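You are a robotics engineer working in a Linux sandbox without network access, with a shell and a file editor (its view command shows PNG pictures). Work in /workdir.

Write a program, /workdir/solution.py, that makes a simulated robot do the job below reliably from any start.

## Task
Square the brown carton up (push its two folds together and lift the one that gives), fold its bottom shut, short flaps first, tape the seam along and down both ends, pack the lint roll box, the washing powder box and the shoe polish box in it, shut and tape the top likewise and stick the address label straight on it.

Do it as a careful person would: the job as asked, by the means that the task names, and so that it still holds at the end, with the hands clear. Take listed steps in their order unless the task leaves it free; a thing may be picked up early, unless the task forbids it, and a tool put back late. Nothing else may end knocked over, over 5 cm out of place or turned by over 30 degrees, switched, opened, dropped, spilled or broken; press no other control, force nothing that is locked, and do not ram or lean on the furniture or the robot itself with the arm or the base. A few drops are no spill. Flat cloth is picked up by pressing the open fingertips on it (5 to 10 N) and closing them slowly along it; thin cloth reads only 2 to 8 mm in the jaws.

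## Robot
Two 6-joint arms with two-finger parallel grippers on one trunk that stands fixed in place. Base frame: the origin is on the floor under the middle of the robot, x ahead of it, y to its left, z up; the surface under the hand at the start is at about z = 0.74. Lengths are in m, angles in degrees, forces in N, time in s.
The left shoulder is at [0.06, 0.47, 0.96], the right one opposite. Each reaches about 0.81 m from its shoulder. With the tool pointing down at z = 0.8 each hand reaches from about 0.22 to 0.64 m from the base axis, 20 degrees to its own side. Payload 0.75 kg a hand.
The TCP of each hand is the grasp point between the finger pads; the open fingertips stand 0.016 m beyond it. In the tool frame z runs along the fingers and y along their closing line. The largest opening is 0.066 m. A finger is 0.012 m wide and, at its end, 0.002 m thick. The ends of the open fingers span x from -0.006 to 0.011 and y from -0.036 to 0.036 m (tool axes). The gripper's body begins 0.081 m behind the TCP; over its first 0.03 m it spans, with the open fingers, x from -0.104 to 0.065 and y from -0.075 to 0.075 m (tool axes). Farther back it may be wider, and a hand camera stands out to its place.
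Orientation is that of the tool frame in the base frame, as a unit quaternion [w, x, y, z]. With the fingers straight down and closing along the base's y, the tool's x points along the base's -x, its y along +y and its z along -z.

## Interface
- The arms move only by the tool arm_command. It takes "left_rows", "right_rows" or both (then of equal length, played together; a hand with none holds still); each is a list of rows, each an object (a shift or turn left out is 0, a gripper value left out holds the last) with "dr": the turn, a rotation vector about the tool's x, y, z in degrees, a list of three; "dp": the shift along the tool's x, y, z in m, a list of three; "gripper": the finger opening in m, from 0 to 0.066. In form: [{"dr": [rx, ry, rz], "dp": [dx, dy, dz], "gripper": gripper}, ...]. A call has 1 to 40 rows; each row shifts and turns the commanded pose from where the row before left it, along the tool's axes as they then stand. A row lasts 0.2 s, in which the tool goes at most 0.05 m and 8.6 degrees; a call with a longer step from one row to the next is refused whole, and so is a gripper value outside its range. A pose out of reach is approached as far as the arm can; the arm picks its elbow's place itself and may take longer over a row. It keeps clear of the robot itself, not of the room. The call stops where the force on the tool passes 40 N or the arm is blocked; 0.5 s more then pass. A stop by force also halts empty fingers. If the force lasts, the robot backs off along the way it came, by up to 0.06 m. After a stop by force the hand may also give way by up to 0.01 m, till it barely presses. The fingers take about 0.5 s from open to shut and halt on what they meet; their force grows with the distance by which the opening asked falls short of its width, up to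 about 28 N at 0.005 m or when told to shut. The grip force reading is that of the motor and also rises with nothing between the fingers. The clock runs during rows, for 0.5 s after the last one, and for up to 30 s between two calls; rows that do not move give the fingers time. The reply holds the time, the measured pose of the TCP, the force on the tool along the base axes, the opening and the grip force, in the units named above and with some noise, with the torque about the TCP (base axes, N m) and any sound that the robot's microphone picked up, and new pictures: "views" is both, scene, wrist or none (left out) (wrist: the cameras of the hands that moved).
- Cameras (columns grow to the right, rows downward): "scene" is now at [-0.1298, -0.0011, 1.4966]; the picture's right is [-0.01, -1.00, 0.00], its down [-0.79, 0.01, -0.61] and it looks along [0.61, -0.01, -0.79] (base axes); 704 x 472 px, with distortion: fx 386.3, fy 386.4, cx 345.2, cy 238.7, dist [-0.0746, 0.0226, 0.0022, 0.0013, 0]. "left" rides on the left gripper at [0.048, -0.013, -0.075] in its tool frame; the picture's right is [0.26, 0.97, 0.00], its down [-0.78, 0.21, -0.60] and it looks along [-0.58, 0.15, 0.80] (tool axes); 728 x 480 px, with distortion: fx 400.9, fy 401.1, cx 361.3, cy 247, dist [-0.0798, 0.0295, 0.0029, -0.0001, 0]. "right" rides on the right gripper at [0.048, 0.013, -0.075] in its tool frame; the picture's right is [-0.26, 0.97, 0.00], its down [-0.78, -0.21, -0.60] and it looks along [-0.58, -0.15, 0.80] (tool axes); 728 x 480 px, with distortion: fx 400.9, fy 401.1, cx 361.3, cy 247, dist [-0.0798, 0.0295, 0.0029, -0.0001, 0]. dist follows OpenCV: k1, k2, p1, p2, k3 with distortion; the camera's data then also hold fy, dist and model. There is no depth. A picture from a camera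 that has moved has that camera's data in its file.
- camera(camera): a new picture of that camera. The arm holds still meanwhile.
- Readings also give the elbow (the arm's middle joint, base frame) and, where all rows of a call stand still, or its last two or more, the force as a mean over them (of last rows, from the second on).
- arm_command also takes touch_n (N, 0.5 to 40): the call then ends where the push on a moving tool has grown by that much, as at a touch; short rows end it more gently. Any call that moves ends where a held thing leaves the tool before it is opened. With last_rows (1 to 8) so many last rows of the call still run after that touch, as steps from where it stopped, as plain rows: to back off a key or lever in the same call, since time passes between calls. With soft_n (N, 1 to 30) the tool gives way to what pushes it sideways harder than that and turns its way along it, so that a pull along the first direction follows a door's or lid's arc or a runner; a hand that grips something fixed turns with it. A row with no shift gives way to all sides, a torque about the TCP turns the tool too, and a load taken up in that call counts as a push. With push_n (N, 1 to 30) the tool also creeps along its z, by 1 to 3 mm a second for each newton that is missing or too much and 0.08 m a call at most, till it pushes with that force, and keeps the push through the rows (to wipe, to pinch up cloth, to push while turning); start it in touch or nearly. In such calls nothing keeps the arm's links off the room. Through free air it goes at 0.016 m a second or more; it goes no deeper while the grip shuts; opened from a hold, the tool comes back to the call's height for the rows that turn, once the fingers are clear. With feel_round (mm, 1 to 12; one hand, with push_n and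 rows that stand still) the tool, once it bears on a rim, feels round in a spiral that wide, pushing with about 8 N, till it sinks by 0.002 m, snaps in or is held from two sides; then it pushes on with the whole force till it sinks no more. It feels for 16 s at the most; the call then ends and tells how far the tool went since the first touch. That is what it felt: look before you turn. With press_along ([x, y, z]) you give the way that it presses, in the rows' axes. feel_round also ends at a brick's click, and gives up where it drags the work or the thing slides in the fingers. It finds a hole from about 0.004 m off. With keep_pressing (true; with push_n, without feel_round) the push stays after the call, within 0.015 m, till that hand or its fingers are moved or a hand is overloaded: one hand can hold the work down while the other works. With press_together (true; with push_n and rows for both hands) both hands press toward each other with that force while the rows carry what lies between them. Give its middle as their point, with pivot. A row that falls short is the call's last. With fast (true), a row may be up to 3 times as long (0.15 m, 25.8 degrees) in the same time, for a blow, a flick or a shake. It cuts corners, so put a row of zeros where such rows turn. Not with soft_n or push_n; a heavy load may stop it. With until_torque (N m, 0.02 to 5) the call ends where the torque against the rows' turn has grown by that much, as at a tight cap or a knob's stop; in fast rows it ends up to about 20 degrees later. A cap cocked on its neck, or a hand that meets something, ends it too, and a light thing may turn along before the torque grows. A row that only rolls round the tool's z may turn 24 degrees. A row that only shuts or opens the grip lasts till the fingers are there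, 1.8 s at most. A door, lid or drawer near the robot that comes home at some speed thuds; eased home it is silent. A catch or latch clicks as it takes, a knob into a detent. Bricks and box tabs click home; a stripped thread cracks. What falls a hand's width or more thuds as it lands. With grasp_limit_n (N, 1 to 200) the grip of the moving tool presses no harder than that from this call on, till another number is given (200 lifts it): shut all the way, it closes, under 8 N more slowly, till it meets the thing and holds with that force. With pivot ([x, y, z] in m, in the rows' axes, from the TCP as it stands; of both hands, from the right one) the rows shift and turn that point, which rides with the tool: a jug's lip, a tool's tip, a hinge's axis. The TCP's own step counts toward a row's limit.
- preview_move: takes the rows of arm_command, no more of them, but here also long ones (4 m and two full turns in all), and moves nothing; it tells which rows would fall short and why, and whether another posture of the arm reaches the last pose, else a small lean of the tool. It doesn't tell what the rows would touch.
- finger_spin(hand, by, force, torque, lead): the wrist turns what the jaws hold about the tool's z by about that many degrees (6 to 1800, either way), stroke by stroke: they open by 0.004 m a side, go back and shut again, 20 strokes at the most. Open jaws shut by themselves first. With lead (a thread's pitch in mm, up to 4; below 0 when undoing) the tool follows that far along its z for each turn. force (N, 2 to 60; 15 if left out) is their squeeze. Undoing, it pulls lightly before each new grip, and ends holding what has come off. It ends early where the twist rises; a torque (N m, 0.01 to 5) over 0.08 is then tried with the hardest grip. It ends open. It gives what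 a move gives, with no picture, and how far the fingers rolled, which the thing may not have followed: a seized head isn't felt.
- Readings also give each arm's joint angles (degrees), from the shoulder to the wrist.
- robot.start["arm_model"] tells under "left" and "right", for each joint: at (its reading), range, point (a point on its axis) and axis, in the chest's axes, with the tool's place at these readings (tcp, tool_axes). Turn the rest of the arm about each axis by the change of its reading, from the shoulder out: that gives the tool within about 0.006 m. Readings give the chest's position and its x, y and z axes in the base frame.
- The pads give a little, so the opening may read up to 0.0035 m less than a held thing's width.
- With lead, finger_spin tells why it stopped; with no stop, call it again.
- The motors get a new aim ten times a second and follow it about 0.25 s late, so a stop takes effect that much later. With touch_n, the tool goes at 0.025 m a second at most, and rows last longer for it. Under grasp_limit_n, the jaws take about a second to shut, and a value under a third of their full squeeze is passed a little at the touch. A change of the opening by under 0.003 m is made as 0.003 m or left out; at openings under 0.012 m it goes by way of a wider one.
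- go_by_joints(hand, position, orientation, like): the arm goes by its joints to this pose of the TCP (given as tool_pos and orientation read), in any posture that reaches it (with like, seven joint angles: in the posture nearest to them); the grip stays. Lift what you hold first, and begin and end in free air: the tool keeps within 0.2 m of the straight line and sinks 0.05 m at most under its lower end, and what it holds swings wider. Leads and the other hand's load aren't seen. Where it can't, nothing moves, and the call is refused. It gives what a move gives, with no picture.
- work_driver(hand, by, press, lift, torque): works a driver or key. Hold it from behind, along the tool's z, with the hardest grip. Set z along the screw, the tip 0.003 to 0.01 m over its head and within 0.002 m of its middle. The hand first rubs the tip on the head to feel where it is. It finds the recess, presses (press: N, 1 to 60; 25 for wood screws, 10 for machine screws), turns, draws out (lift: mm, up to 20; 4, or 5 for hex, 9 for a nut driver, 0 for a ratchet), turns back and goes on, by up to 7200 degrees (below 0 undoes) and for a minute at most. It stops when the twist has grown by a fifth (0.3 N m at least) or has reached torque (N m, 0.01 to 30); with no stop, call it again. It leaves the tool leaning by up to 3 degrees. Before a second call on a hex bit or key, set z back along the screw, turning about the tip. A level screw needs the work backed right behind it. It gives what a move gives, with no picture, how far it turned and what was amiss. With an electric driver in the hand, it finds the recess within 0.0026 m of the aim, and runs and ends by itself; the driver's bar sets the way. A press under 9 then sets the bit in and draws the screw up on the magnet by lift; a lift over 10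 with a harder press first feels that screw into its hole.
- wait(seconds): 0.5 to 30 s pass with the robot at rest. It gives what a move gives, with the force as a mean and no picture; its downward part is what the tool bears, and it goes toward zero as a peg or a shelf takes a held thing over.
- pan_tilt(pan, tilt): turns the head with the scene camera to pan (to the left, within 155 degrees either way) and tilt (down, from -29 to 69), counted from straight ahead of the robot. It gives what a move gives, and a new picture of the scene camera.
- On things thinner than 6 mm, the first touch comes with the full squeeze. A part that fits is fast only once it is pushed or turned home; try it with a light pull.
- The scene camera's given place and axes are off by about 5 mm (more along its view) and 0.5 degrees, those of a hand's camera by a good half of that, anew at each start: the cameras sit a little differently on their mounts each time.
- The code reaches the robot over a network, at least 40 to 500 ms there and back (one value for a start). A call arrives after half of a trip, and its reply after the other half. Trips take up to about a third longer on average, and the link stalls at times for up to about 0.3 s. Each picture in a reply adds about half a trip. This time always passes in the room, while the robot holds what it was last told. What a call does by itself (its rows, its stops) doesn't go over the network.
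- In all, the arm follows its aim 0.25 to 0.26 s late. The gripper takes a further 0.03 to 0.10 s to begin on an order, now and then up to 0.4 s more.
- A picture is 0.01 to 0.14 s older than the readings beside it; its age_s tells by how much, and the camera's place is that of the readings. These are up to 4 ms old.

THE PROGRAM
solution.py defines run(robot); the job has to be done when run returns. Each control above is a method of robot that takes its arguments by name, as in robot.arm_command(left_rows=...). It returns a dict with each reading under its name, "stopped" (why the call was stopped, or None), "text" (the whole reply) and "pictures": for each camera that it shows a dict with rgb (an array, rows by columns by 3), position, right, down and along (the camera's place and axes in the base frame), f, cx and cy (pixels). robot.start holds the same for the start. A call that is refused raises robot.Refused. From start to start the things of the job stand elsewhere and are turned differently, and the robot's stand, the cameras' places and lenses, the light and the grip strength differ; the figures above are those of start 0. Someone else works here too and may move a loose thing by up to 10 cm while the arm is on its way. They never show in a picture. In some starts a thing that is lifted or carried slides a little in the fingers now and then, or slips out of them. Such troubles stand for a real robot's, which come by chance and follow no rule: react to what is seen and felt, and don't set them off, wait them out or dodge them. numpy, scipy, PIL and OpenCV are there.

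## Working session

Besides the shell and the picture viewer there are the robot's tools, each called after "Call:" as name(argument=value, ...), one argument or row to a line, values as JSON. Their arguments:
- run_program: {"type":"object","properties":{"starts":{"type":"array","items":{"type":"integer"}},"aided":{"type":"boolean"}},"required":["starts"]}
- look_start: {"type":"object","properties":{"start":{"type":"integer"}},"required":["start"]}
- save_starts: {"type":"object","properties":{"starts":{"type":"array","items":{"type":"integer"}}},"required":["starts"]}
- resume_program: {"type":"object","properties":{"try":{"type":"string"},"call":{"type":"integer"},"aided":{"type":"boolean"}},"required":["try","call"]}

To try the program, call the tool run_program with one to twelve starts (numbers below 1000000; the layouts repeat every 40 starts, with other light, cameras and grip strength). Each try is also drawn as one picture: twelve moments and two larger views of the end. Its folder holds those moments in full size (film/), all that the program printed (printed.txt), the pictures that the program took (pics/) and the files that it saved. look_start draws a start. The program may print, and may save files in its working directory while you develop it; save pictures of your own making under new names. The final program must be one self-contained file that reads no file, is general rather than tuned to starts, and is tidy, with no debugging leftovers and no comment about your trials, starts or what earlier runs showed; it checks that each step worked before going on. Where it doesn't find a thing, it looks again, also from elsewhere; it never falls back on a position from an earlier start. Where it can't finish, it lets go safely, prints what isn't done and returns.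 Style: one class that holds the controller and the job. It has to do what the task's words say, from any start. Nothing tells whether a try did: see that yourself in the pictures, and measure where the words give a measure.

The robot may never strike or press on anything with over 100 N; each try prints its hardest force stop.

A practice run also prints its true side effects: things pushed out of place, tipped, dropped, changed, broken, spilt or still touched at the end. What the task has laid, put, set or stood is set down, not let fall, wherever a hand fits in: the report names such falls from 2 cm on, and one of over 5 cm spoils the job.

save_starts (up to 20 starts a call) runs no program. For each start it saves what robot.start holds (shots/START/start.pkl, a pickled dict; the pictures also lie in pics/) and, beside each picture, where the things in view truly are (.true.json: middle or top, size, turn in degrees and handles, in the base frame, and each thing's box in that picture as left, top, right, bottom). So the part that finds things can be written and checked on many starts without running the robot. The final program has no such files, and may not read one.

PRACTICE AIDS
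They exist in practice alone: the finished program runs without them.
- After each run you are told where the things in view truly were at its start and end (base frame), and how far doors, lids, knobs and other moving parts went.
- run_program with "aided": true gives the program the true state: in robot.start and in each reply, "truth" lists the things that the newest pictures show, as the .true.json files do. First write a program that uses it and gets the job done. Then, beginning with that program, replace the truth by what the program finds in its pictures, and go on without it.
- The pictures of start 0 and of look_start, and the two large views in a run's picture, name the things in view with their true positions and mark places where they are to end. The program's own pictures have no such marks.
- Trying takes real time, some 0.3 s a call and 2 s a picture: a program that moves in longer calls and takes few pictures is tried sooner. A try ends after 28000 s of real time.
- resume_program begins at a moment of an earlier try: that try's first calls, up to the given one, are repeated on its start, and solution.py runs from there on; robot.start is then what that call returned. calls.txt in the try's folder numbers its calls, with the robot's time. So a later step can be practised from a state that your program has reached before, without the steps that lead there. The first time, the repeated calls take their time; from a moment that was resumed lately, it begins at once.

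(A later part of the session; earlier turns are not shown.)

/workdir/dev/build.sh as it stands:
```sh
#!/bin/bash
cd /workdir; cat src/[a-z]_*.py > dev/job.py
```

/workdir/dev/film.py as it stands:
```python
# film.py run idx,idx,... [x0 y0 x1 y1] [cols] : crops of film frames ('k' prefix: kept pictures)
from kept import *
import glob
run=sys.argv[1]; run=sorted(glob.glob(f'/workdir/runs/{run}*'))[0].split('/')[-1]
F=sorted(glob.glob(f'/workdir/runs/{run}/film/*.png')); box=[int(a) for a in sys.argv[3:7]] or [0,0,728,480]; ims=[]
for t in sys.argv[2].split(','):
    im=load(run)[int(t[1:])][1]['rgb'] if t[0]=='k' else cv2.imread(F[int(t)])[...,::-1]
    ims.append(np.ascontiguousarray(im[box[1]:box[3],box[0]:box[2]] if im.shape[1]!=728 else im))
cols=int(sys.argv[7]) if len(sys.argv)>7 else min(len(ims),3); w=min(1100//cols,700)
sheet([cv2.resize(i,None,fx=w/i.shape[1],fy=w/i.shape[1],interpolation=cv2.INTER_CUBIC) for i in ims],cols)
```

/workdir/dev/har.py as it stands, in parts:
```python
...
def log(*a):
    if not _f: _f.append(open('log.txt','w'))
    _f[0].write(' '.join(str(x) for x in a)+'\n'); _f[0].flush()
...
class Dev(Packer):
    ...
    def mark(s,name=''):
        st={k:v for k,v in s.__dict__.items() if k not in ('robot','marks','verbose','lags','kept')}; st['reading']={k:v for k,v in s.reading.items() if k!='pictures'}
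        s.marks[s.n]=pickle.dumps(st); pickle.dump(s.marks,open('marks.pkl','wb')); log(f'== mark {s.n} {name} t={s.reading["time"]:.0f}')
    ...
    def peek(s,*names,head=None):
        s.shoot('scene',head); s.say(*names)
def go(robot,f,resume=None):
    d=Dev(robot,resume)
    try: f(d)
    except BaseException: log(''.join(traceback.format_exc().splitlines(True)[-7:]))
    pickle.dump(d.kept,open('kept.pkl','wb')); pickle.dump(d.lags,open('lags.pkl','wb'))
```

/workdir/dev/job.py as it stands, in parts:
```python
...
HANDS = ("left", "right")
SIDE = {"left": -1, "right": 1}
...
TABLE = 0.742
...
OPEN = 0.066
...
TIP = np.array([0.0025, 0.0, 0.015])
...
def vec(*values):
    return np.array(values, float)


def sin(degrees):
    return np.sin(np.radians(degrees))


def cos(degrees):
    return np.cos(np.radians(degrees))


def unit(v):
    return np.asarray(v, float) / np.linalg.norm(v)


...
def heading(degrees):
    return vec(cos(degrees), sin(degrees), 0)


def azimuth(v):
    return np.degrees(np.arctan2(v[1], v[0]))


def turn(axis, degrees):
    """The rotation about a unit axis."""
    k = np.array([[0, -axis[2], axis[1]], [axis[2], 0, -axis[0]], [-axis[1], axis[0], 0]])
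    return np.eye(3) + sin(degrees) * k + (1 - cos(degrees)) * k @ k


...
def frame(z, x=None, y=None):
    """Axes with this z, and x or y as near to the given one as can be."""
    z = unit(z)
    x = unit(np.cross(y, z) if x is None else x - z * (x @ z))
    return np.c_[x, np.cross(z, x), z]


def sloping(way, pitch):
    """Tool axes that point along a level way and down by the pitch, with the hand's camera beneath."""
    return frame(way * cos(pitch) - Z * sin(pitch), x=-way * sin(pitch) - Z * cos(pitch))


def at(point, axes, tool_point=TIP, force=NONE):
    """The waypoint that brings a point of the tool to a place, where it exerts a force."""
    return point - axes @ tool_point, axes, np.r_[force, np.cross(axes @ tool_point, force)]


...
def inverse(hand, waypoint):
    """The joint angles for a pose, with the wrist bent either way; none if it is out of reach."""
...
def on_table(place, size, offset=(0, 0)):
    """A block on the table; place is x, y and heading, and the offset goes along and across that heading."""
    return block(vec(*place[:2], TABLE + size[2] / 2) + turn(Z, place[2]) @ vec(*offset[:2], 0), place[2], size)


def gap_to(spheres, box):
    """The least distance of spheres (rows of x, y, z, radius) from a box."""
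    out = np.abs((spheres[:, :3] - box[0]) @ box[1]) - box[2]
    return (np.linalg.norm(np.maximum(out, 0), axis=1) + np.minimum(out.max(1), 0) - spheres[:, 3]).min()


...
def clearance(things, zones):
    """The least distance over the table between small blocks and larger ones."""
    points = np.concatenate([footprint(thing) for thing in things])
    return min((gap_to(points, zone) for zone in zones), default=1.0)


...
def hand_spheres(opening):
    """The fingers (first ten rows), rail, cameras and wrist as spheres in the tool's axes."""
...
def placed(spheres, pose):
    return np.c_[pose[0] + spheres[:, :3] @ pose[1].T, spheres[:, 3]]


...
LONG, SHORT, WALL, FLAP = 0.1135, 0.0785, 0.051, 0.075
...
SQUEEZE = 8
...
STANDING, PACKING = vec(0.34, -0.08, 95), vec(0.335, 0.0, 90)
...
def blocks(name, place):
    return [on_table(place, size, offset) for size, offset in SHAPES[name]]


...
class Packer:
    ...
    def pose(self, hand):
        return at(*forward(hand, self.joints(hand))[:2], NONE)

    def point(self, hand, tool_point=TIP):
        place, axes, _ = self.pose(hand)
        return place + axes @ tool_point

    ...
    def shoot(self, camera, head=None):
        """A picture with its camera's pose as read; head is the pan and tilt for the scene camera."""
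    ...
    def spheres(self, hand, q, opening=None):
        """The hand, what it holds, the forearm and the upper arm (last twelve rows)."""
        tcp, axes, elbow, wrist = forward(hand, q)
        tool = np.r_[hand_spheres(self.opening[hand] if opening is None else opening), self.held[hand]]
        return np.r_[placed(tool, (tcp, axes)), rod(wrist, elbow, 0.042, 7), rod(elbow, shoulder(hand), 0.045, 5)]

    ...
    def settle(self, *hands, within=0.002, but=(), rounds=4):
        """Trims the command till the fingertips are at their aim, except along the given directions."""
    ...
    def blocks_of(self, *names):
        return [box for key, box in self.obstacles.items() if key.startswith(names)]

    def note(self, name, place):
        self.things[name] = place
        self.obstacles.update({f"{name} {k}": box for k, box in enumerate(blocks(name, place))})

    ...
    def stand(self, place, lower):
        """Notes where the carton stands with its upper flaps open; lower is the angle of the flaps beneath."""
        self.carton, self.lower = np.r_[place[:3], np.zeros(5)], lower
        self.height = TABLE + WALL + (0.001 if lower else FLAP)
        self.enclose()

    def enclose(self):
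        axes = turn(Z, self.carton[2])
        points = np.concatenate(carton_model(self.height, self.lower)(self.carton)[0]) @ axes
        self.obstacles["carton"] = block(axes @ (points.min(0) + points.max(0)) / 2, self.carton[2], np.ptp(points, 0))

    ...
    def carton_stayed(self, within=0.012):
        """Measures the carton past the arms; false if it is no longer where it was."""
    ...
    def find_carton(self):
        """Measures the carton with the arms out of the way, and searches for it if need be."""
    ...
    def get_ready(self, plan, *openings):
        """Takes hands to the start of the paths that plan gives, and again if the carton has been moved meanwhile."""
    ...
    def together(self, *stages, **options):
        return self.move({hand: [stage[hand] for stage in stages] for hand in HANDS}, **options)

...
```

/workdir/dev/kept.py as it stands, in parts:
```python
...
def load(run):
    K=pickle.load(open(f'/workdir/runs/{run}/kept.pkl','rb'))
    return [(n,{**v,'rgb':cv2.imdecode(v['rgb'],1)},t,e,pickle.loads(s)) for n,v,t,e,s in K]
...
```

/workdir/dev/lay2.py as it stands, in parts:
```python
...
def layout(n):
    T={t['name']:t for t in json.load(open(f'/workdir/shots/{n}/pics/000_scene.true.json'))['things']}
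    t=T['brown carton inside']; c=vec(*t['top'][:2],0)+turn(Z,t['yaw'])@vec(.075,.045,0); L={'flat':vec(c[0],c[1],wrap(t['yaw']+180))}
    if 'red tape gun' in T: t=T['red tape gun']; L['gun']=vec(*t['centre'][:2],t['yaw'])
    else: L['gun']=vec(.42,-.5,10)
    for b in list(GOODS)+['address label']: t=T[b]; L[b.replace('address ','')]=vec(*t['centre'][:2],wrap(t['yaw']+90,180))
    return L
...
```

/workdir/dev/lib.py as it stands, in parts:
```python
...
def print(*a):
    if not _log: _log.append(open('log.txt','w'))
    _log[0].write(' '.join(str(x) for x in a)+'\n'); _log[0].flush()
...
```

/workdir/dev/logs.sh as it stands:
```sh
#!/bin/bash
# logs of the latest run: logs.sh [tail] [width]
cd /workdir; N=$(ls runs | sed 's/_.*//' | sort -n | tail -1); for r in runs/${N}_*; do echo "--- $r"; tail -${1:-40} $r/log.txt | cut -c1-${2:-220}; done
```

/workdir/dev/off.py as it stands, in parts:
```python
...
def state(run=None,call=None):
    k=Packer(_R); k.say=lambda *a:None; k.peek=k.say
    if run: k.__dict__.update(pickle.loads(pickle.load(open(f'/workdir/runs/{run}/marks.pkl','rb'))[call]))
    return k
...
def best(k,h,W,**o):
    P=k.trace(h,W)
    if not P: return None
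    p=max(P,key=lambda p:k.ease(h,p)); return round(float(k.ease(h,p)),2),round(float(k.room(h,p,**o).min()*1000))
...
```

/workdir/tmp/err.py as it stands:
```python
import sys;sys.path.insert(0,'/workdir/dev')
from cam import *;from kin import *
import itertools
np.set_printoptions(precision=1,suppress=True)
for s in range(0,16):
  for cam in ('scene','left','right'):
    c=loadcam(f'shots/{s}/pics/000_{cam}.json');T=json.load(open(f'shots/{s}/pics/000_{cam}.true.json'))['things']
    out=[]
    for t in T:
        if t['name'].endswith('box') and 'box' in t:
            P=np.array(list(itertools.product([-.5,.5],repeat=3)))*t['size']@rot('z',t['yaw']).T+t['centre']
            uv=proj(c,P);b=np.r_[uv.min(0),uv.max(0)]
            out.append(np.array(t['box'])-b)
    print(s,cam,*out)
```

```bash
cd /workdir && cat > tmp/a.py <<'E'
import sys; sys.path.insert(0,'/workdir/dev')
from off import *
k=state('111_start0',331)
def ends(place,z,roll,tilt,gap=0,lw=180,lp=5):
    c,a=vec(*place[:2],z),heading(place[2])
    R=turn(a,roll)@frame(a*cos(tilt)-Z*sin(tilt),x=Z)
    L=sloping(heading(place[2]+lw),lp)
    return {'left':at(c+a*(LONG+gap),L),'right':at(c-a*(LONG+gap),R)}
P=vec(.335,0,90)
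for S in (P,P+(.015,0,8),P-(.015,0,8)):
  print(S)
  for rho in (-30,-20,-10,0,10,20,30):
    o=[]
    for way in (1,-1):
      st=[ends(S,.84,rho,5,.02),ends(S,.84,rho,5)]+[ends(P,.88,rho+way*f,5*cos(f)) for f in range(0,181,30)]+[ends(P,.82,rho+way*180,-5),ends(P,.82,rho+way*180,-5,.02),ends(P,.86,rho+way*180,-5,.03)]
      o.append(best(k,'right',[s['right'] for s in st],opening=OPEN,ignore=['carton'],partner=False))
    print(rho,o)
  print('left',best(k,'left',[ends(p,z,0,0,g)['left'] for p,z,g in ((S,.84,.025),(S,.84,0),(P,.88,0),(P,.82,0),(P,.86,.03))],opening=0,ignore=['carton'],partner=False))
from lay2 import layout
o=[]
for n in range(40):
    L=layout(n); k=state()
    for a in ('gun','label'): k.note(a,L[a])
    o.append([best(k,h,[ends(P,.82,180+10,-5,g)[h] for g in (0,.02)],opening=OPEN,partner=False)[1] for h in HANDS])
print(o)
E
python tmp/a.py; python dev/lay2.py
```

```text
[ 0.335  0.    90.   ]
-30 [(0.63, 4), (0.65, 4)]
-20 [None, None]
-10 [None, None]
0 [(0.39, -7), (0.27, -7)]
10 [(1.0, -5), (0.98, -5)]
20 [(1.0, -2), (1.0, -2)]
30 [(1.0, 4), (1.0, 4)]
left (1.0, 15)
[ 0.35  0.   98.  ]
-30 [(0.63, 4), (0.33, 4)]
-20 [None, None]
-10 [None, None]
0 [(0.81, -7), (0.27, -7)]
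10 [(1.0, -5), (0.98, -5)]
20 [(1.0, -2), (1.0, -2)]
30 [(1.0, 4), (1.0, 4)]
left (1.0, 21)
[ 0.32  0.   82.  ]
-30 [(0.63, 4), (0.65, 4)]
-20 [None, None]
-10 [None, None]
0 [None, (0.27, -7)]
10 [(0.47, -5), (0.98, -5)]
20 [(1.0, -2), (1.0, -2)]
30 [(1.0, 4), (1.0, 4)]
left (1.0, 18)
[[12, 25], [-15, 25], [-50, 23], [-18, 25], [-1, 21], [12, 25], [-20, 5], [12, 25], [-12, 25], [12, 25], [-4, 22], [12, 25], [12, 25], [6, -1], [12, 25], [12, 25], [12, 25], [-15, 16], [-15, 25], [-15, 12], [-14, 9], [-15, 16], [-8, 25], [12, 25], [12, 9], [12, 25], [12, 9], [12, 25], [-7, 5], [12, -3], [12, 6], [12, 13], [-9, 25], [12, 25], [12, 25], [12, 17], [12, 25], [12, 13], [12, 13], [-6, 25]]
[  0.344  -0.503 -11.      0.355   0.12  -39.   ] [ 0.514 -0.317 32.     0.6    0.343 34.   ] [ 0.42   -0.4165  5.      0.4915  0.2245  0.5   ]
```

View /workdir/tmp/m.png

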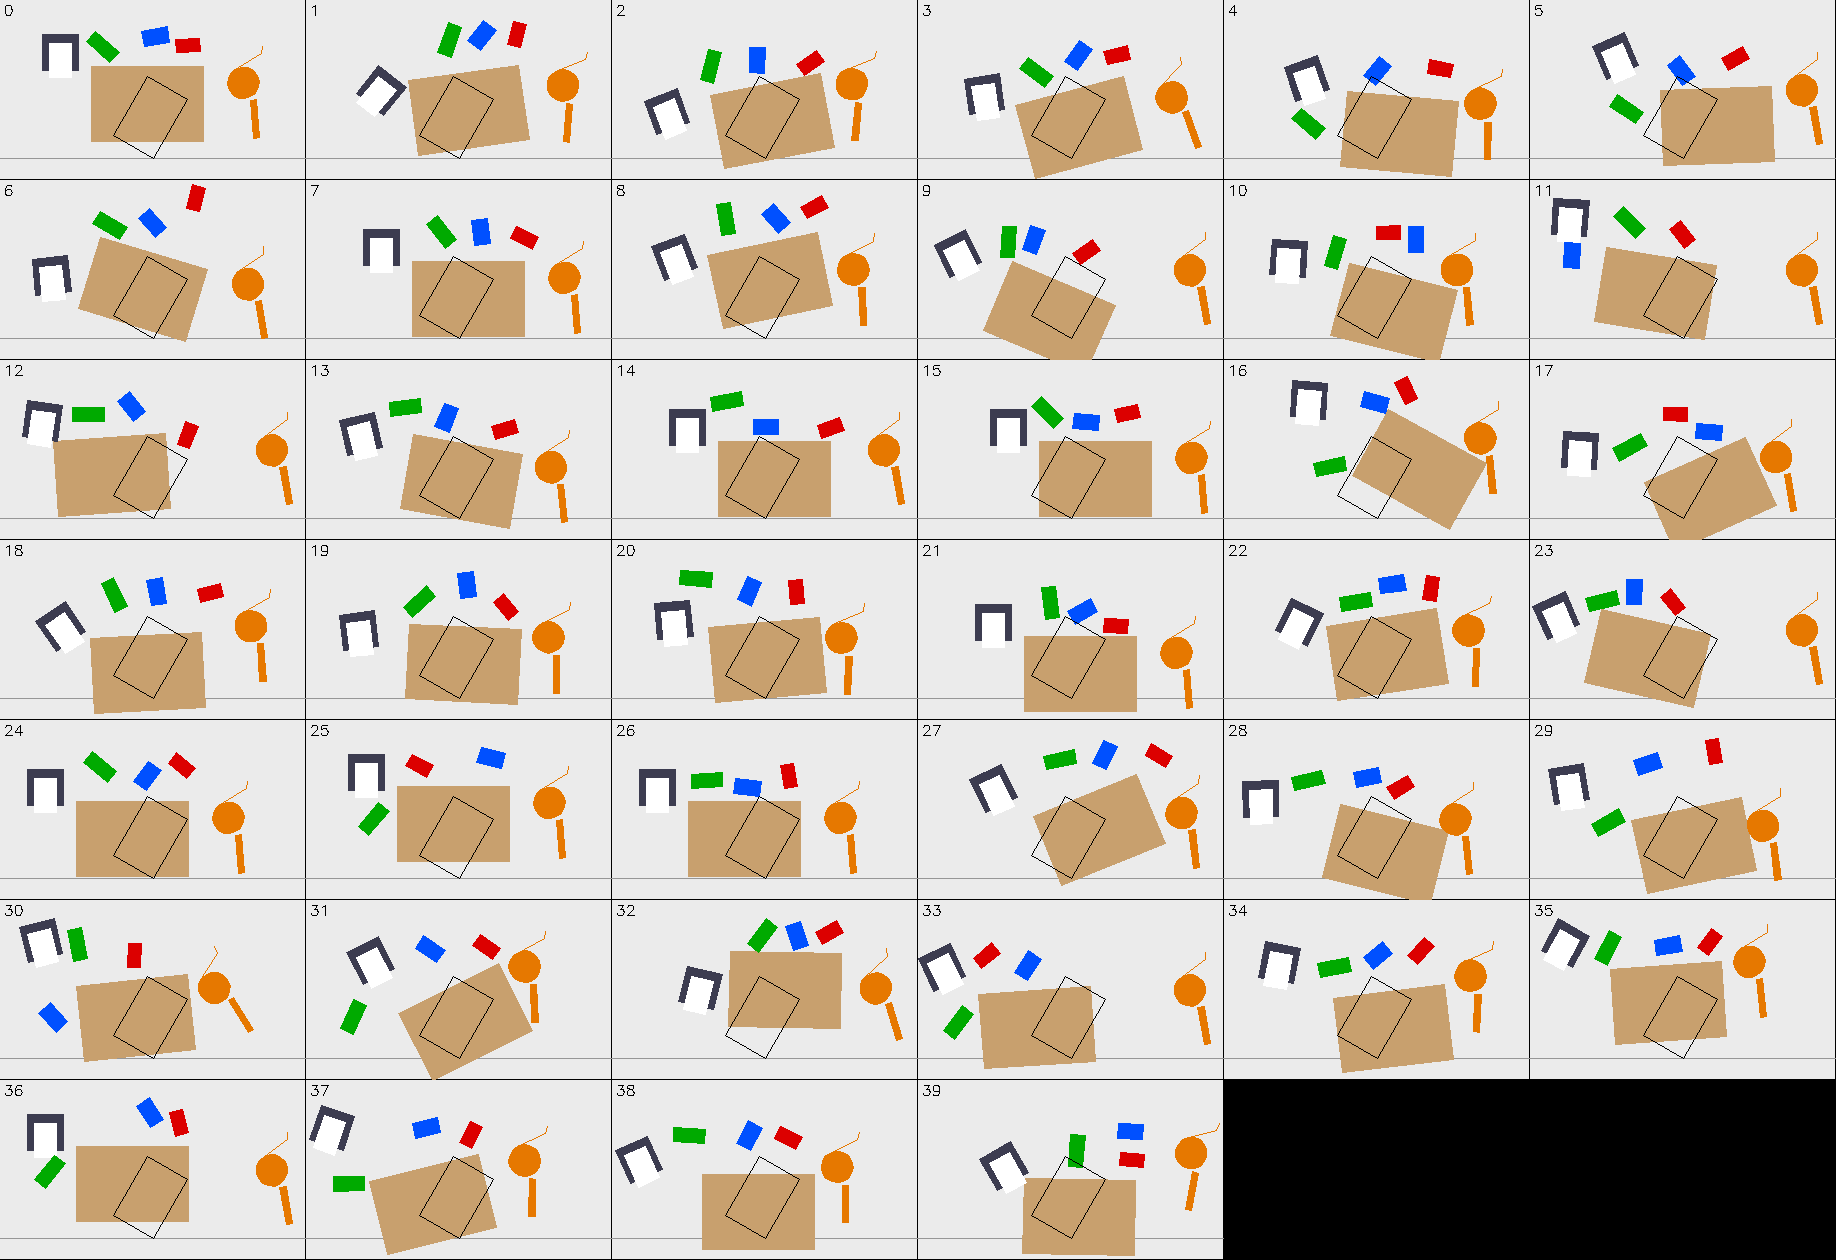

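```bash
cd /workdir && cat > solution.py <<'E'
import sys; sys.path.insert(0,'/workdir/dev')
from har import *
def ends(place,h,force,gap=0,tilt=26,rho=-40,lp=20,lr=0):
    centre, along = vec(*place[:2], TABLE + h), heading(place[2])
    left = sloping(-along, lp)@turn(Z,lr)
    right = turn(along, rho) @ frame(along * cos(tilt) - Z * sin(tilt), x=Z)
    return {hand: at(centre - SIDE[hand] * along * (LONG + gap), axes, vec(np.interp(SIDE[hand]*along@axes[:,0],(-.15,.15),(-.006,.011)), 0, 0.016), SIDE[hand] * along * force)
            for hand, axes in (("left", left), ("right", right))}
def f(d):
    c=d.carton; P=vec(.35,-.05,95); h=.125
    d.together(ends(c,.105,0),ends(c,.105,5),step=.005); d.together(ends(P,.105,5),step=.01,angle=4); d.together(ends(P,.105,0),ends(P,h,0,.02)); d.peek(); d.carton[:3]=P
    d.together(ends(P,h,0,.02,3,15,10)); d.carton_stayed(.03); d.mark('slid')
    for t,lp,lr in ((3,10,0),(3,15,0),(3,20,0),(12,5,0),(-12,5,0),(18,5,0),(3,20,90),(3,32,90),(3,45,90)):
        d.carton_stayed(.03); c=d.carton; o=(t,15,lp,lr)
        d.together(ends(c,h,0,.012,*o)); d.settle(*HANDS)
        d.together(ends(c,h,8,0,*o),step=.005,hold=1); d.together(ends(c,h+.02,8,0,*o),step=.005); log('=====',o); d.peek(); d.together(ends(c,h,8,0,*o),ends(c,h,0,.012,*o),step=.005)
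def run(robot): go(robot,f,('113_start0',343))
E
```

```text
(no output)
```

Call:
resume_program(
  try="113_start0",
  call=343,
  aided=true,
)

```text
start 0: the program ran to its end; ended at 678 s after 79 calls; force stops 1, the hardest at 45 N; side effects: none; picture: runs/114_start0/film.png
truly, at the start (base frame, m): brown carton middle [0.405, 0.005, 0.742], turned -90.0 degrees; lint roll box middle [0.595, 0.079, 0.763], turned 138.0 degrees; brown carton inside top [0.36, 0.005, 0.818], turned -90.0 degrees; washing powder box middle [0.629, -0.098, 0.76], turned 10.0 degrees; shoe polish box middle [0.6, -0.205, 0.758], turned -177.0 degrees; address label middle [0.55, 0.22, 0.815], turned -90.0 degrees; brown carton back bottom flap middle [0.316, -0.145, 0.751], turned to 0.0 degrees (shut 90.0, open 0.0); brown carton back wall middle [0.405, -0.145, 0.751], turned to 178.0 degrees (shut 90.0, open 0.0); brown carton left bottom flap middle [0.32, 0.04, 0.748], turned to 0.0 degrees (shut 90.0, open 0.0); brown carton front bottom flap middle [0.316, 0.005, 0.742], turned to 0.0 degrees (shut 90.0, open 0.0); brown carton back top flap middle [0.494, -0.145, 0.751], turned to 0.0 degrees (shut 90.0, open 0.0); brown carton left wall middle [0.405, 0.04, 0.748], turned to 2.0 degrees (shut 90.0, open 0.0); brown carton left top flap middle [0.49, 0.04, 0.748], turned to 0.0 degrees (shut 90.0, open 0.0); brown carton front top flap middle [0.494, 0.005, 0.742], turned to 0.0 degrees (shut 90.0, open 0.0); label feeder middle [0.576, 0.22, 0.777], turned -90.0 degrees; red tape gun middle [0.444, -0.403, 0.769], turned 5.0 degrees
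truly, at the end (base frame, m): brown carton middle [0.233, -0.045, 0.866], turned -93.0 degrees; lint roll box middle [0.595, 0.079, 0.763], turned 138.0 degrees; brown carton inside top [0.309, -0.049, 0.911], turned -93.0 degrees; washing powder box middle [0.629, -0.098, 0.76], turned 10.0 degrees; shoe polish box middle [0.6, -0.205, 0.758], turned -177.0 degrees; address label middle [0.55, 0.22, 0.815], turned -90.0 degrees; brown carton left wall middle [0.316, 0.062, 0.866], turned to 89.6 degrees (shut 90.0, open 0.0); brown carton right wall middle [0.303, -0.162, 0.866], turned to 89.6 degrees (shut 90.0, open 0.0); brown carton left bottom flap middle [0.313, 0.024, 0.913], turned to 89.9 degrees (shut 90.0, open 0.0); brown carton left top flap middle [0.316, 0.062, 0.782], turned to 0.0 degrees (shut 90.0, open 0.0); brown carton right bottom flap middle [0.305, -0.124, 0.908], turned to 97.4 degrees (shut 90.0, open 0.0); brown carton right top flap middle [0.302, -0.161, 0.782], turned to 0.0 degrees (shut 90.0, open 0.0); brown carton back wall middle [0.386, -0.055, 0.866], turned to 90.4 degrees (shut 90.0, open 0.0); brown carton back bottom flap middle [0.348, -0.053, 0.917], turned to 90.2 degrees (shut 90.0, open 0.0); brown carton front bottom flap middle [0.271, -0.047, 0.917], turned to 90.2 degrees (shut 90.0, open 0.0); brown carton back top flap middle [0.385, -0.055, 0.778], turned to 1.2 degrees (shut 90.0, open 0.0)
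truly, parts that move: brown carton back bottom flap turns from 90 (shut) to 0 (open) degrees: 0 at the start, 0 to 90.3 on the way, 90.2 at the end; brown carton back wall turns from 90 (shut) to 0 (open) degrees: 178 at the start, 90.4 to 178 on the way, 90.4 at the end; brown carton left bottom flap turns from 90 (shut) to 0 (open) degrees: 0 at the start, 0 to 90 on the way, 89.9 at the end; brown carton front bottom flap turns from 90 (shut) to 0 (open) degrees: 0 at the start, 0 to 90.3 on the way, 90.2 at the end; brown carton back top flap turns from 90 (shut) to 0 (open) degrees: 0 at the start, 0 to 1.2 on the way, 1.2 at the end; brown carton left wall turns from 90 (shut) to 0 (open) degrees: 2 at the start, 2 to 89.6 on the way, 89.6 at the end; brown carton left top flap turns from 90 (shut) to 0 (open) degrees: 0 at the start, 0 to 0 on the way, 0 at the end; brown carton front top flap turns from 90 (shut) to 0 (open) degrees: 0 at the start, -0.3 to 2 on the way, -0 at the end
```

```bash
cd /workdir && dev/logs.sh 80 | grep -A1 '=====\|stopp\|mark\|Fail\|heard' | grep -v '^--' | sed 's/ q\[[^]]*\]//g; s/  */ /g; s/ fB=.*//'
```

```text
== mark 349 slid t=595
stayed [ 0.359 -0.055 88.359 0.461 91.439 87.563 111.634 97.998] 0.0827994374800228
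===== (3, 15, 10, 0)
#354 T KB=90 carton:[0.234, -0.047, 0.884] y-93 t89
===== (3, 15, 15, 0)
#362 T KB=90 carton:[0.238, -0.044, 0.883] y-95 t89
===== (3, 15, 20, 0)
#368 T KB=90 carton:[0.236, -0.048, 0.875] y-93 t90
===== (12, 15, 5, 0)
#375 T KB=90 carton:[0.24, -0.043, 0.885] y-95 t90
#380 r [ 0.376 -0.188 0.883] e[-12 11 -8] F[ 0 -4 6] w0.066 stopped in row 2 (right hand): the force on the tool passed its limit at 45 N (the readings are from after the stop); the command
===== (-12, 15, 5, 0)
#383 T KB=90 carton:[0.239, -0.039, 0.88] y-98 t89
===== (18, 15, 5, 0)
#393 T KB=90 carton:[0.242, -0.036, 0.883] y-100 t89
===== (3, 15, 20, 90)
#403 T KB=90 carton:[0.229, -0.05, 0.877] y-92 t88
===== (3, 15, 32, 90)
#411 T KB=90 carton:[0.231, -0.048, 0.88] y-92 t89
===== (3, 15, 45, 90)
#421 T KB=90 carton:[0.232, -0.046, 0.882] y-93 t90
```

```bash
cd /workdir && dev/logs.sh 200 | sed 's/ q\[[^]]*\]//g; s/  */ /g; s/ fB=.*//' | head -12; python - <<'E'
import sys; sys.path.insert(0,'/workdir/dev')
from kept import *
for n,s,t,e,_ in load('114_start0'):
    if n in (354,362,368,375,383,393,403,411,421): print(n,[t[k]['centre'] for k in ('left wall','right wall','inside') if 'centre' in t[k]], t['brown carton'].get('axes'))
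E
python dev/film.py 114 k0,k3,k7,k-1 150 100 600 400 2
```

```text
--- runs/114_start0
#347 T KB=90 carton:[0.229, -0.05, 0.866] y-91 t90
stayed [ 0.359 -0.053 87.992 -1.92 88.529 90.102 111.827 73.786] 0.07259493514665816
#349 T KB=90 carton:[0.229, -0.05, 0.866] y-91 t90
== mark 349 slid t=595
stayed [ 0.359 -0.055 88.359 0.461 91.439 87.563 111.634 97.998] 0.0827994374800228
#350 T KB=90 carton:[0.229, -0.05, 0.866] y-91 t90
===== (3, 15, 10, 0)
#354 T KB=90 carton:[0.234, -0.047, 0.884] y-93 t89
stayed [ 0.362 -0.054 87.434 -0.948 89.292 88.175 61.859 73.769] 0.08375066063374544
#356 T KB=90 carton:[0.232, -0.047, 0.866] y-92 t90
===== (3, 15, 15, 0)
354 [[0.316, 0.061, 0.884], [0.305, -0.163, 0.886]] None
362 [[0.323, 0.061, 0.884], [0.305, -0.162, 0.884]] None
368 [[0.319, 0.058, 0.866], [0.307, -0.164, 0.884]] None
375 [[0.326, 0.061, 0.883], [0.307, -0.161, 0.887]] None
383 [[0.33, 0.061, 0.882], [0.3, -0.161, 0.879]] None
393 [[0.336, 0.06, 0.89], [0.299, -0.16, 0.878]] None
403 [[0.31, 0.059, 0.868], [0.302, -0.163, 0.892]] None
411 [[0.312, 0.061, 0.879], [0.305, -0.163, 0.884]] None
421 [[0.315, 0.062, 0.882], [0.304, -0.162, 0.884]] None
```

View /workdir/tmp/m.png

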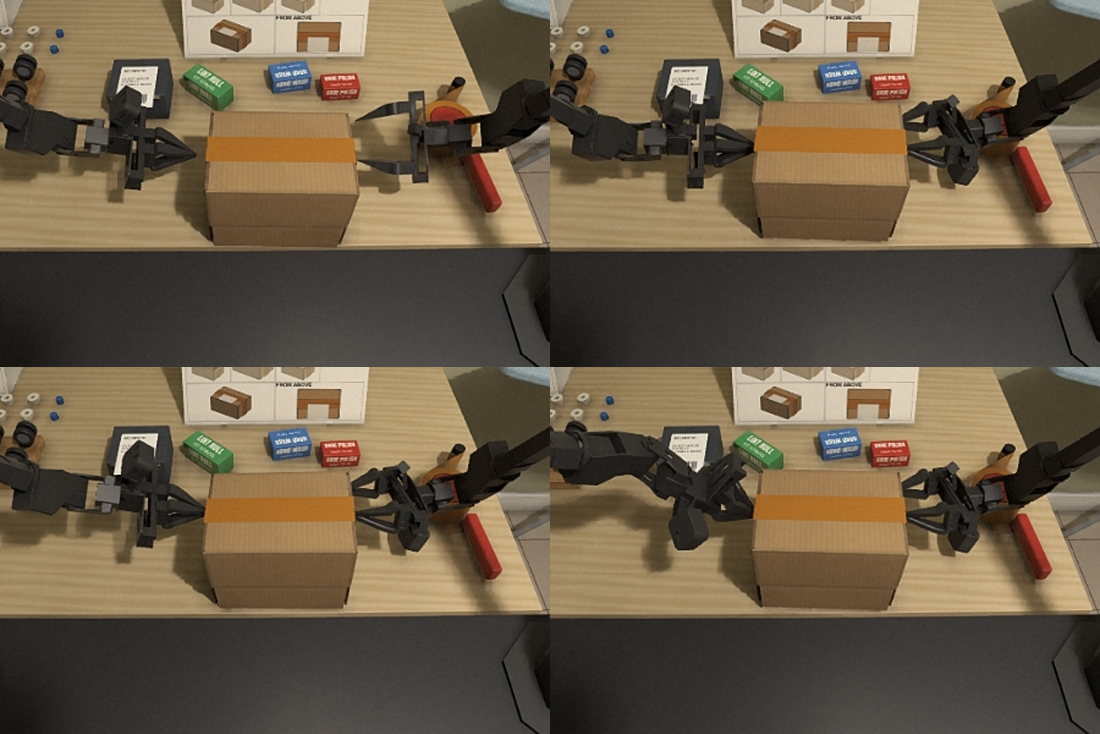

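```bash
cd /workdir && cat > tmp/a.py <<'E'
import sys; sys.path.insert(0,'/workdir/dev')
from off import *
from lay2 import layout
def ends(place,h,roll,gap=0,rho=25,way=1):
    c,a=vec(*place[:2],TABLE+h),heading(place[2]); tilt=11*cos(roll)
    R=turn(a,rho+way*roll)@frame(a*cos(tilt)-Z*sin(tilt),x=Z)
    L=sloping(-a,11)
    return {'left':at(c+a*(LONG+gap),L),'right':at(c-a*(LONG+gap),R)}
hb=.072
def stages(P,rho,way): return [ends(P,.177-hb,0,.018,rho,way),ends(P,.177-hb,0,0,rho,way),ends(P,.15,50,0,rho,way),ends(P,.13,130,0,rho,way),ends(P,hb,180,0,rho,way),ends(P,hb,180,.018,rho,way)]
k=state()
G=[vec(x,y,a) for x in (.33,.35,.37,.39) for y in np.arange(-.14,.05,.02) for a in range(84,125,6)]
for rho,way in ((25,1),(25,-1),(40,1)):
  ok=[]
  for P in G:
    st=stages(P,rho,way); r=[best(k,h,[s[h] for s in st],opening=OPEN*(h=='right'),partner=False) for h in HANDS]
    if all(r) and min(x[0] for x in r)>.4 and min(x[1] for x in r)>10:
        ok.append((P,np.concatenate([k.spheres(h,inverse(h,s[h])[0]) for s in st for h in HANDS]),min(x[1] for x in r)))
  print(rho,way,len(ok),len(G),max(o[2] for o in ok))
  out=[]
  for n in range(40):
    L=layout(n); B=blocks('gun',L['gun'])+blocks('label',L['label'])
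    g=[min(.025,min(gap_to(S,b) for b in B))-.01*np.linalg.norm((P-(.345,-.02,92))*(3,3,.02)) for P,S,_ in ok]; P,S,_=ok[np.argmax(g)]
    out.append(f'{n}:{P[0]*100:.0f},{P[1]*100:.0f},{P[2]:.0f}={min(gap_to(S,b) for b in B)*1000:.0f}')
  print(*out)
E
time python tmp/a.py
```

```text
25 1 168 280 21
0:35,-2,90=31 1:33,-12,96=10 2:33,-8,102=-9 3:37,-4,114=5 4:33,0,102=29 5:35,-2,90=49 6:37,-4,114=6 7:33,-2,90=30 8:35,4,108=29 9:33,-2,90=33 10:37,2,114=25 11:35,-2,90=59 12:35,-2,90=32 13:35,4,102=31 14:33,-2,90=36 15:33,-2,90=41 16:35,-2,90=53 17:37,-2,114=13 18:37,-4,114=19 19:37,-2,114=19 20:37,4,114=38 21:33,0,102=34 22:33,4,102=29 23:35,-2,90=27 24:37,4,114=32 25:35,-2,90=31 26:37,4,114=32 27:35,-2,96=26 28:37,4,108=24 29:35,4,108=27 30:33,0,84=24 31:33,0,90=25 32:33,0,102=26 33:35,-2,90=52 34:33,-2,90=41 35:35,-2,90=25 36:35,-2,90=59 37:33,2,96=25 38:33,0,90=23 39:33,4,102=24
25 -1 185 280 21
0:35,-2,90=31 1:33,-12,96=10 2:33,-8,102=-9 3:37,-6,114=8 4:33,0,102=29 5:35,-2,90=49 6:37,-6,114=9 7:33,-2,90=30 8:35,4,108=29 9:33,-2,90=33 10:37,2,114=25 11:35,-2,90=59 12:35,-2,90=32 13:35,4,102=31 14:33,-2,90=36 15:33,-2,90=41 16:35,-2,90=53 17:37,-2,114=13 18:37,-4,114=19 19:37,-2,114=19 20:37,4,114=38 21:33,0,102=34 22:33,4,102=29 23:35,-2,90=27 24:37,4,114=32 25:35,-2,90=31 26:37,4,114=32 27:35,-2,96=26 28:37,4,108=24 29:35,4,108=27 30:33,0,84=24 31:33,0,90=25 32:33,0,102=26 33:35,-2,90=52 34:33,-2,90=41 35:35,-2,90=25 36:35,-2,90=59 37:33,2,96=25 38:33,0,90=23 39:33,4,102=24
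40 1 159 280 26
0:33,-2,90=35 1:33,-12,96=7 2:33,-8,102=-9 3:35,-6,108=4 4:33,0,102=26 5:35,-2,90=49 6:37,-2,114=4 7:33,0,90=32 8:35,4,108=27 9:33,-2,90=33 10:37,4,114=38 11:35,-2,90=52 12:35,-2,90=32 13:35,4,102=32 14:33,-2,90=36 15:33,-2,90=41 16:35,-2,90=43 17:37,-2,114=13 18:37,-2,114=13 19:37,0,114=17 20:37,4,114=32 21:33,0,102=34 22:33,4,102=27 23:35,-2,90=27 24:37,4,114=26 25:33,-2,90=35 26:37,4,114=26 27:35,-2,96=25 28:37,4,108=25 29:35,4,108=29 30:33,0,84=20 31:33,4,102=23 32:33,0,102=26 33:35,-2,90=52 34:33,-2,90=36 35:33,-2,84=29 36:35,-2,90=52 37:35,0,84=19 38:33,0,90=19 39:33,4,102=24
real	0m28.258s
user	0m28.108s
sys	0m0.150s
```

```bash
cd /workdir && python - <<'E'
s=open('solution.py').read(); s=s[:s.index('def f(d)')]+'''def f(d):
    h=.125; d.carton[:3]=(.305,-.051,89); d.carton[4:]=90
    for lr,ps in ((0,(12,16,20,24,30,36,44)),(45,(40,30,20,10)),(90,(10,15,20,25,30,35,40,45,50,55)),(135,(45,30,15)),(180,(15,25,35,45))):
      for lp in ps:
        d.shoot('scene'); a,b=(np.array(d.truth[k]['centre']) for k in ('left wall','right wall')); c=vec(*(a+b)[:2]/2,azimuth(a-b)); o=(5,15,lp,lr); P=vec(.34,-.03,92)
        d.together(ends(c,h,0,.012,*o)); d.settle(*HANDS)
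        d.together(ends(c,h,8,0,*o),step=.005,hold=1); z=d.point('left')[2]; d.together(ends(c,h+.02,8,0,*o),step=.005); d.shoot('scene'); a,b=(np.array(d.truth[k]['centre']) for k in ('left wall','right wall'))
        p,R,_=d.pose('left'); n=unit(b-a); pen=max((p+R@vec(x,y,.016)-a)@n for x in (-.006,.011) for y in (-.002,.002))
        log('=====',lr,lp,f"hand {(d.point('left')[2]-z)*1000:.0f} wall {a[2]*1000-866:.0f} {b[2]*1000-866:.0f} pen {pen*1000:.1f}")
        if a[2]>.875: d.together(ends(P,h+.02,8,0,*o),step=.01); c=P
        d.together(ends(c,h,8,0,*o),ends(c,h,0,.012,*o),step=.005)
def run(robot): go(robot,f,('114_start0',349))
'''; open('solution.py','w').write(s)
E
```

```text
(no output)
```

Call:
resume_program(
  try="114_start0",
  call=349,
  aided=true,
)

```text
start 0: the program ran to its end; ended at 810 s after 202 calls; force stops 0; side effects: none; picture: runs/115_start0/film.png
truly, at the start (base frame, m): brown carton middle [0.405, 0.005, 0.742], turned -90.0 degrees; lint roll box middle [0.595, 0.079, 0.763], turned 138.0 degrees; brown carton inside top [0.36, 0.005, 0.818], turned -90.0 degrees; washing powder box middle [0.629, -0.098, 0.76], turned 10.0 degrees; shoe polish box middle [0.6, -0.205, 0.758], turned -177.0 degrees; address label middle [0.55, 0.22, 0.815], turned -90.0 degrees; brown carton back bottom flap middle [0.316, -0.145, 0.751], turned to 0.0 degrees (shut 90.0, open 0.0); brown carton back wall middle [0.405, -0.145, 0.751], turned to 178.0 degrees (shut 90.0, open 0.0); brown carton left bottom flap middle [0.32, 0.04, 0.748], turned to 0.0 degrees (shut 90.0, open 0.0); brown carton front bottom flap middle [0.316, 0.005, 0.742], turned to 0.0 degrees (shut 90.0, open 0.0); brown carton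 back top flap middle [0.494, -0.145, 0.751], turned to 0.0 degrees (shut 90.0, open 0.0); brown carton left wall middle [0.405, 0.04, 0.748], turned to 2.0 degrees (shut 90.0, open 0.0); brown carton left top flap middle [0.49, 0.04, 0.748], turned to 0.0 degrees (shut 90.0, open 0.0); brown carton front top flap middle [0.494, 0.005, 0.742], turned to 0.0 degrees (shut 90.0, open 0.0); label feeder middle [0.576, 0.22, 0.777], turned -90.0 degrees; red tape gun middle [0.444, -0.403, 0.769], turned 5.0 degrees
truly, at the end (base frame, m): brown carton middle [0.269, -0.041, 0.866], turned -85.0 degrees; lint roll box middle [0.595, 0.079, 0.763], turned 138.0 degrees; brown carton inside top [0.345, -0.034, 0.911], turned -85.0 degrees; washing powder box middle [0.629, -0.098, 0.76], turned 10.0 degrees; shoe polish box middle [0.6, -0.205, 0.758], turned -177.0 degrees; address label middle [0.55, 0.22, 0.815], turned -90.0 degrees; brown carton right wall middle [0.355, -0.146, 0.866], turned to 89.5 degrees (shut 90.0, open 0.0); brown carton left wall middle [0.336, 0.076, 0.866], turned to 89.5 degrees (shut 90.0, open 0.0); brown carton right bottom flap middle [0.352, -0.109, 0.908], turned to 97.4 degrees (shut 90.0, open 0.0); brown carton left bottom flap middle [0.339, 0.038, 0.913], turned to 89.7 degrees (shut 90.0, open 0.0); brown carton right top flap middle [0.355, -0.146, 0.782], turned to 0.0 degrees (shut 90.0, open 0.0); brown carton left top flap middle [0.336, 0.076, 0.782], turned to 0.0 degrees (shut 90.0, open 0.0); brown carton back bottom flap middle [0.384, -0.032, 0.917], turned to 90.0 degrees (shut 90.0, open 0.0); brown carton front bottom flap middle [0.307, -0.038, 0.917], turned to 90.0 degrees (shut 90.0, open 0.0); brown carton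 back wall middle [0.422, -0.029, 0.866], turned to 90.5 degrees (shut 90.0, open 0.0); brown carton back top flap middle [0.421, -0.029, 0.778], turned to 1.1 degrees (shut 90.0, open 0.0)
truly, parts that move: brown carton back bottom flap turns from 90 (shut) to 0 (open) degrees: 0 at the start, 0 to 90.3 on the way, 90 at the end; brown carton back wall turns from 90 (shut) to 0 (open) degrees: 178 at the start, 90.4 to 178 on the way, 90.5 at the end; brown carton left bottom flap turns from 90 (shut) to 0 (open) degrees: 0 at the start, 0 to 90 on the way, 89.7 at the end; brown carton front bottom flap turns from 90 (shut) to 0 (open) degrees: 0 at the start, 0 to 90.3 on the way, 90 at the end; brown carton back top flap turns from 90 (shut) to 0 (open) degrees: 0 at the start, 0 to 3.3 on the way, 1.1 at the end; brown carton left wall turns from 90 (shut) to 0 (open) degrees: 2 at the start, 2 to 89.6 on the way, 89.5 at the end; brown carton left top flap turns from 90 (shut) to 0 (open) degrees: 0 at the start, 0 to 0 on the way, 0 at the end; brown carton front top flap turns from 90 (shut) to 0 (open) degrees: 0 at the start, -1 to 1 on the way, -0 at the end
```

```bash
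cd /workdir && dev/logs.sh 80 | sed 's/ q\[[^]]*\]//g; s/  */ /g; s/ fB=.*//; s/===== //'
```

```text
--- runs/115_start0
0 12 hand 17 wall 19 20 pen -1.8
0 16 hand 16 wall 16 18 pen -1.9
0 20 hand 17 wall 3 17 pen -0.9
0 24 hand 17 wall 3 18 pen -0.8
0 30 hand 18 wall 3 18 pen -0.7
0 36 hand 21 wall 2 18 pen -0.6
0 44 hand 19 wall 3 18 pen -0.1
45 40 hand 18 wall 13 19 pen -0.9
45 30 hand 18 wall 4 19 pen -1.4
45 20 hand 19 wall 5 19 pen -1.8
45 10 hand 17 wall 17 19 pen -2.1
90 10 hand 18 wall 18 18 pen -2.7
90 15 hand 16 wall 17 17 pen -2.8
90 20 hand 17 wall 7 18 pen -2.0
90 25 hand 17 wall 4 18 pen -2.0
90 30 hand 19 wall 4 17 pen -1.9
90 35 hand 19 wall 14 18 pen -2.3
90 40 hand 19 wall 19 19 pen -1.8
90 45 hand 17 wall 17 19 pen -1.9
90 50 hand 16 wall 16 19 pen -1.8
90 55 hand 14 wall 15 19 pen -2.4
135 45 hand 18 wall 18 19 pen -1.7
135 30 hand 19 wall 2 18 pen -1.1
135 15 hand 18 wall 18 19 pen -2.3
180 15 hand 18 wall 18 18 pen -2.6
180 25 hand 15 wall 2 18 pen -2.3
180 35 hand 18 wall 3 18 pen -1.7
180 45 hand 18 wall 1 18 pen -1.6
```

```bash
cd /workdir && sed -i 's/L=sloping(-a,11)/L=sloping(-a,50)@turn(Z,80)/; s/((25,1),(25,-1),(40,1))/((25,1),(25,-1))/; s/np.arange(-.14,.05,.02)/np.arange(-.06,.09,.02)/; s/(.345,-.02,92)/(.335,0,90)/; s/range(84,125,6)/range(78,115,6)/' tmp/a.py && python tmp/a.py
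```

```text
25 1 198 224 21
0:33,0,90=49 1:33,0,96=27 2:33,6,114=27 3:33,0,96=25 4:33,0,90=27 5:33,0,90=84 6:33,4,96=31 7:33,0,90=40 8:33,0,90=31 9:33,0,90=80 10:33,0,90=28 11:33,0,90=84 12:33,0,90=84 13:33,4,90=26 14:33,0,90=80 15:33,0,90=77 16:33,0,90=77 17:33,4,96=32 18:33,0,90=25 19:33,2,90=25 20:33,0,84=26 21:33,0,90=28 22:33,0,90=32 23:33,0,90=84 24:33,0,84=29 25:33,0,90=49 26:33,0,84=29 27:33,0,90=59 28:33,0,84=30 29:33,4,84=25 30:33,2,90=26 31:33,0,90=25 32:33,0,90=29 33:33,0,90=84 34:33,0,90=54 35:33,0,90=26 36:33,0,90=84 37:33,2,90=25 38:33,0,90=25 39:33,0,90=30
25 -1 206 224 21
0:33,0,90=49 1:33,0,96=27 2:33,6,114=27 3:33,0,96=25 4:33,0,90=27 5:33,0,90=84 6:33,4,96=31 7:33,0,90=40 8:33,0,90=31 9:33,0,90=80 10:33,0,90=28 11:33,0,90=84 12:33,0,90=84 13:33,4,90=26 14:33,0,90=80 15:33,0,90=77 16:33,0,90=77 17:33,4,96=32 18:33,0,90=25 19:33,2,90=25 20:33,0,84=26 21:33,0,90=28 22:33,0,90=32 23:33,0,90=84 24:33,0,84=29 25:33,0,90=49 26:33,0,84=29 27:33,0,90=59 28:33,0,84=30 29:33,4,84=25 30:33,2,90=26 31:33,0,90=25 32:33,0,90=29 33:33,0,90=84 34:33,0,90=54 35:33,0,90=26 36:33,0,90=84 37:33,2,90=25 38:33,0,90=25 39:33,0,90=30
```

```bash
cd /workdir && cat > tmp/a.py <<'E'
import sys; sys.path.insert(0,'/workdir/dev')
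from off import *
k=state()
for h,base in (('left',180),('right',0)):
  for w in (-10,0,10,20):
    for p in (40,48,55):
      o=[]
      for r in (90,-90):
        e=[]
        for S in (SHUTTING[0],SHUTTING[-1],vec(.40,-.155,140)):
          for P in (vec(.335,0,84),vec(.335,.06,114)):
            b=best(k,h,[at(vec(*q[:2],TABLE+z)-SIDE[h]*heading(q[2])*(LONG+g),sloping(heading(q[2]+base+w),p)@turn(Z,r)) for q,z,g in ((S,.16,.03),(S,.13,0),(S,.145,0),(P,.145,0),(P,.13,0),(P,.13,.02))],opening=0,partner=False); e.append(b or (-1,0))
        o.append(tuple(np.min(e,0)))
      print(h,w,p,*[f'{a:.2f}/{b:.0f}' for a,b in o])
E
python tmp/a.py
```

```text
left -10 40 -1.00/0 -1.00/0
left -10 48 -1.00/0 -1.00/0
left -10 55 -1.00/0 0.67/84
left 0 40 -1.00/0 -1.00/0
left 0 48 -1.00/0 -1.00/0
left 0 55 -1.00/0 0.60/81
left 10 40 -1.00/0 -1.00/0
left 10 48 -1.00/0 -1.00/0
left 10 55 -1.00/0 0.38/80
left 20 40 -1.00/0 -1.00/0
left 20 48 -1.00/0 -1.00/0
left 20 55 0.44/79 0.23/79
right -10 40 0.94/89 0.76/94
right -10 48 0.82/97 0.40/106
right -10 55 0.92/106 0.68/117
right 0 40 -1.00/0 -1.00/0
right 0 48 -1.00/0 -1.00/0
right 0 55 0.61/107 -1.00/0
right 10 40 -1.00/0 -1.00/0
right 10 48 -1.00/0 -1.00/0
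right 10 55 -1.00/0 -1.00/0
right 20 40 -1.00/0 -1.00/0
right 20 48 -1.00/0 -1.00/0
right 20 55 -1.00/0 -1.00/0
```

```bash
cd /workdir && cat > src/j_pack.py <<'E'

    # Turning the carton over. A fingertip holds on card only end on, or else slanting across its closing line.

    def at_ends(self, place, height, force=0.0, gap=0.0, roll=None):
        """Waypoints that hold the carton by its end walls. Given a roll, the right fingers are open to turn it."""
        centre, along = vec(*place[:2], TABLE + height), heading(place[2])
        left, right = (sloping(heading(place[2] + way), pitch) @ turn(Z, spin) for way, pitch, spin in ((172, 56, -90), (-10, 48, 90)))
        if roll is not None:
            right = turn(along, 25 - roll) @ frame(along - 0.16 * cos(roll) * Z, x=Z)
        return {hand: at(centre - SIDE[hand] * along * (LONG + gap), axes, TIP, SIDE[hand] * along * force)
                for hand, axes in zip(HANDS, (left, right))}

    def turning(self, start, goal):
        """The stages in which the hands take the carton off its top flaps and set it on its bottom."""
        low, high = 0.072, 2 * WALL + FLAP - 0.072
        return ([self.at_ends(start, high + lift, force, gap, 0)
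                 for lift, force, gap in ((0.04, 0, 0.025), (0, 0, 0.012), (0, 0, 0), (0, SQUEEZE, 0), (0.025, SQUEEZE, 0))]
                + [self.at_ends(goal, 0.02 + SHORT * sin(roll) + max(high * cos(roll), -low * cos(roll)), SQUEEZE, 0, roll)
                   for roll in (15, 35, 60, 120, 150, 180)]
                + [self.at_ends(goal, low + lift, force, gap, 180)
                   for lift, force, gap in ((0, SQUEEZE, 0), (0, 0, 0), (0, 0, 0.015), (0.05, 0, 0.03))])

    def packing_place(self):
        fixed = self.blocks_of("gun", "label")

        def merit(place):
            hands = np.concatenate([placed(hand_spheres(OPEN), stage[hand]) for stage in self.turning(place, place) for hand in HANDS])
            room = min(clearance(fixed, [on_table(place, (2 * LONG, 0.24, 0.1))]), *(gap_to(hands, box) for box in fixed))
            return min(room, 0.022) - np.linalg.norm((place - PACKING) * (0.03, 0.03, 0.0002))

        return max((PACKING + (0, y, yaw) for y in np.linspace(-0.04, 0.06, 6) for yaw in range(-6, 25, 6)), key=merit)

    def each_hand(self, stages):
        return {hand: [stage[hand] for stage in stages] for hand in HANDS}

    def lift_across(self, goal):
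        """Carries the shut carton to a goal between both hands."""
        height = self.height - TABLE + 0.015

        def stages():
            half = (0.04, 0, 0.03), (0, 0, 0.012), (0, 0, 0), (0, SQUEEZE, 0), (0.012, SQUEEZE, 0)
            return [self.at_ends(place, height + lift, force, gap) for place, order in ((self.carton, half), (goal, half[::-1]))
                    for lift, force, gap in order]

        self.get_ready(lambda: self.each_hand(stages()), 0)
        self.together(*stages()[:2])
        self.settle(*HANDS, within=0.004)
        self.together(*stages()[2:6], step=0.008, angle=4); self.peek()
        self.together(*stages()[6:], step=0.008); self.peek()
        self.carton[:3] = goal
        self.enclose()

    def turn_over(self):
        goal = self.packing_place()
        self.lift_across(goal); self.mark("across")
        self.get_ready(lambda: self.each_hand(self.turning(self.carton, goal)), 0, OPEN)
        stages = self.turning(self.carton, goal)
        self.together(*stages[:2])
        self.settle(*HANDS)
        self.together(*stages[2:5], step=0.006); self.peek()
        self.together(*stages[5:8], step=0.01, angle=5); self.peek()
        self.together(*stages[8:11], step=0.01, angle=5); self.peek()
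        self.together(*stages[11:], step=0.006); self.peek()
        self.stand(goal, 90)
        self.find_carton()
E
dev/build.sh; cat > solution.py <<'E'
import sys; sys.path.insert(0,'/workdir/dev')
from har import *
def f(d):
    d.verbose=1; d.find_carton(); d.turn_over(); d.mark('over')
def run(robot): go(robot,f,('111_start0',331))
E
```

```text
(no output)
```

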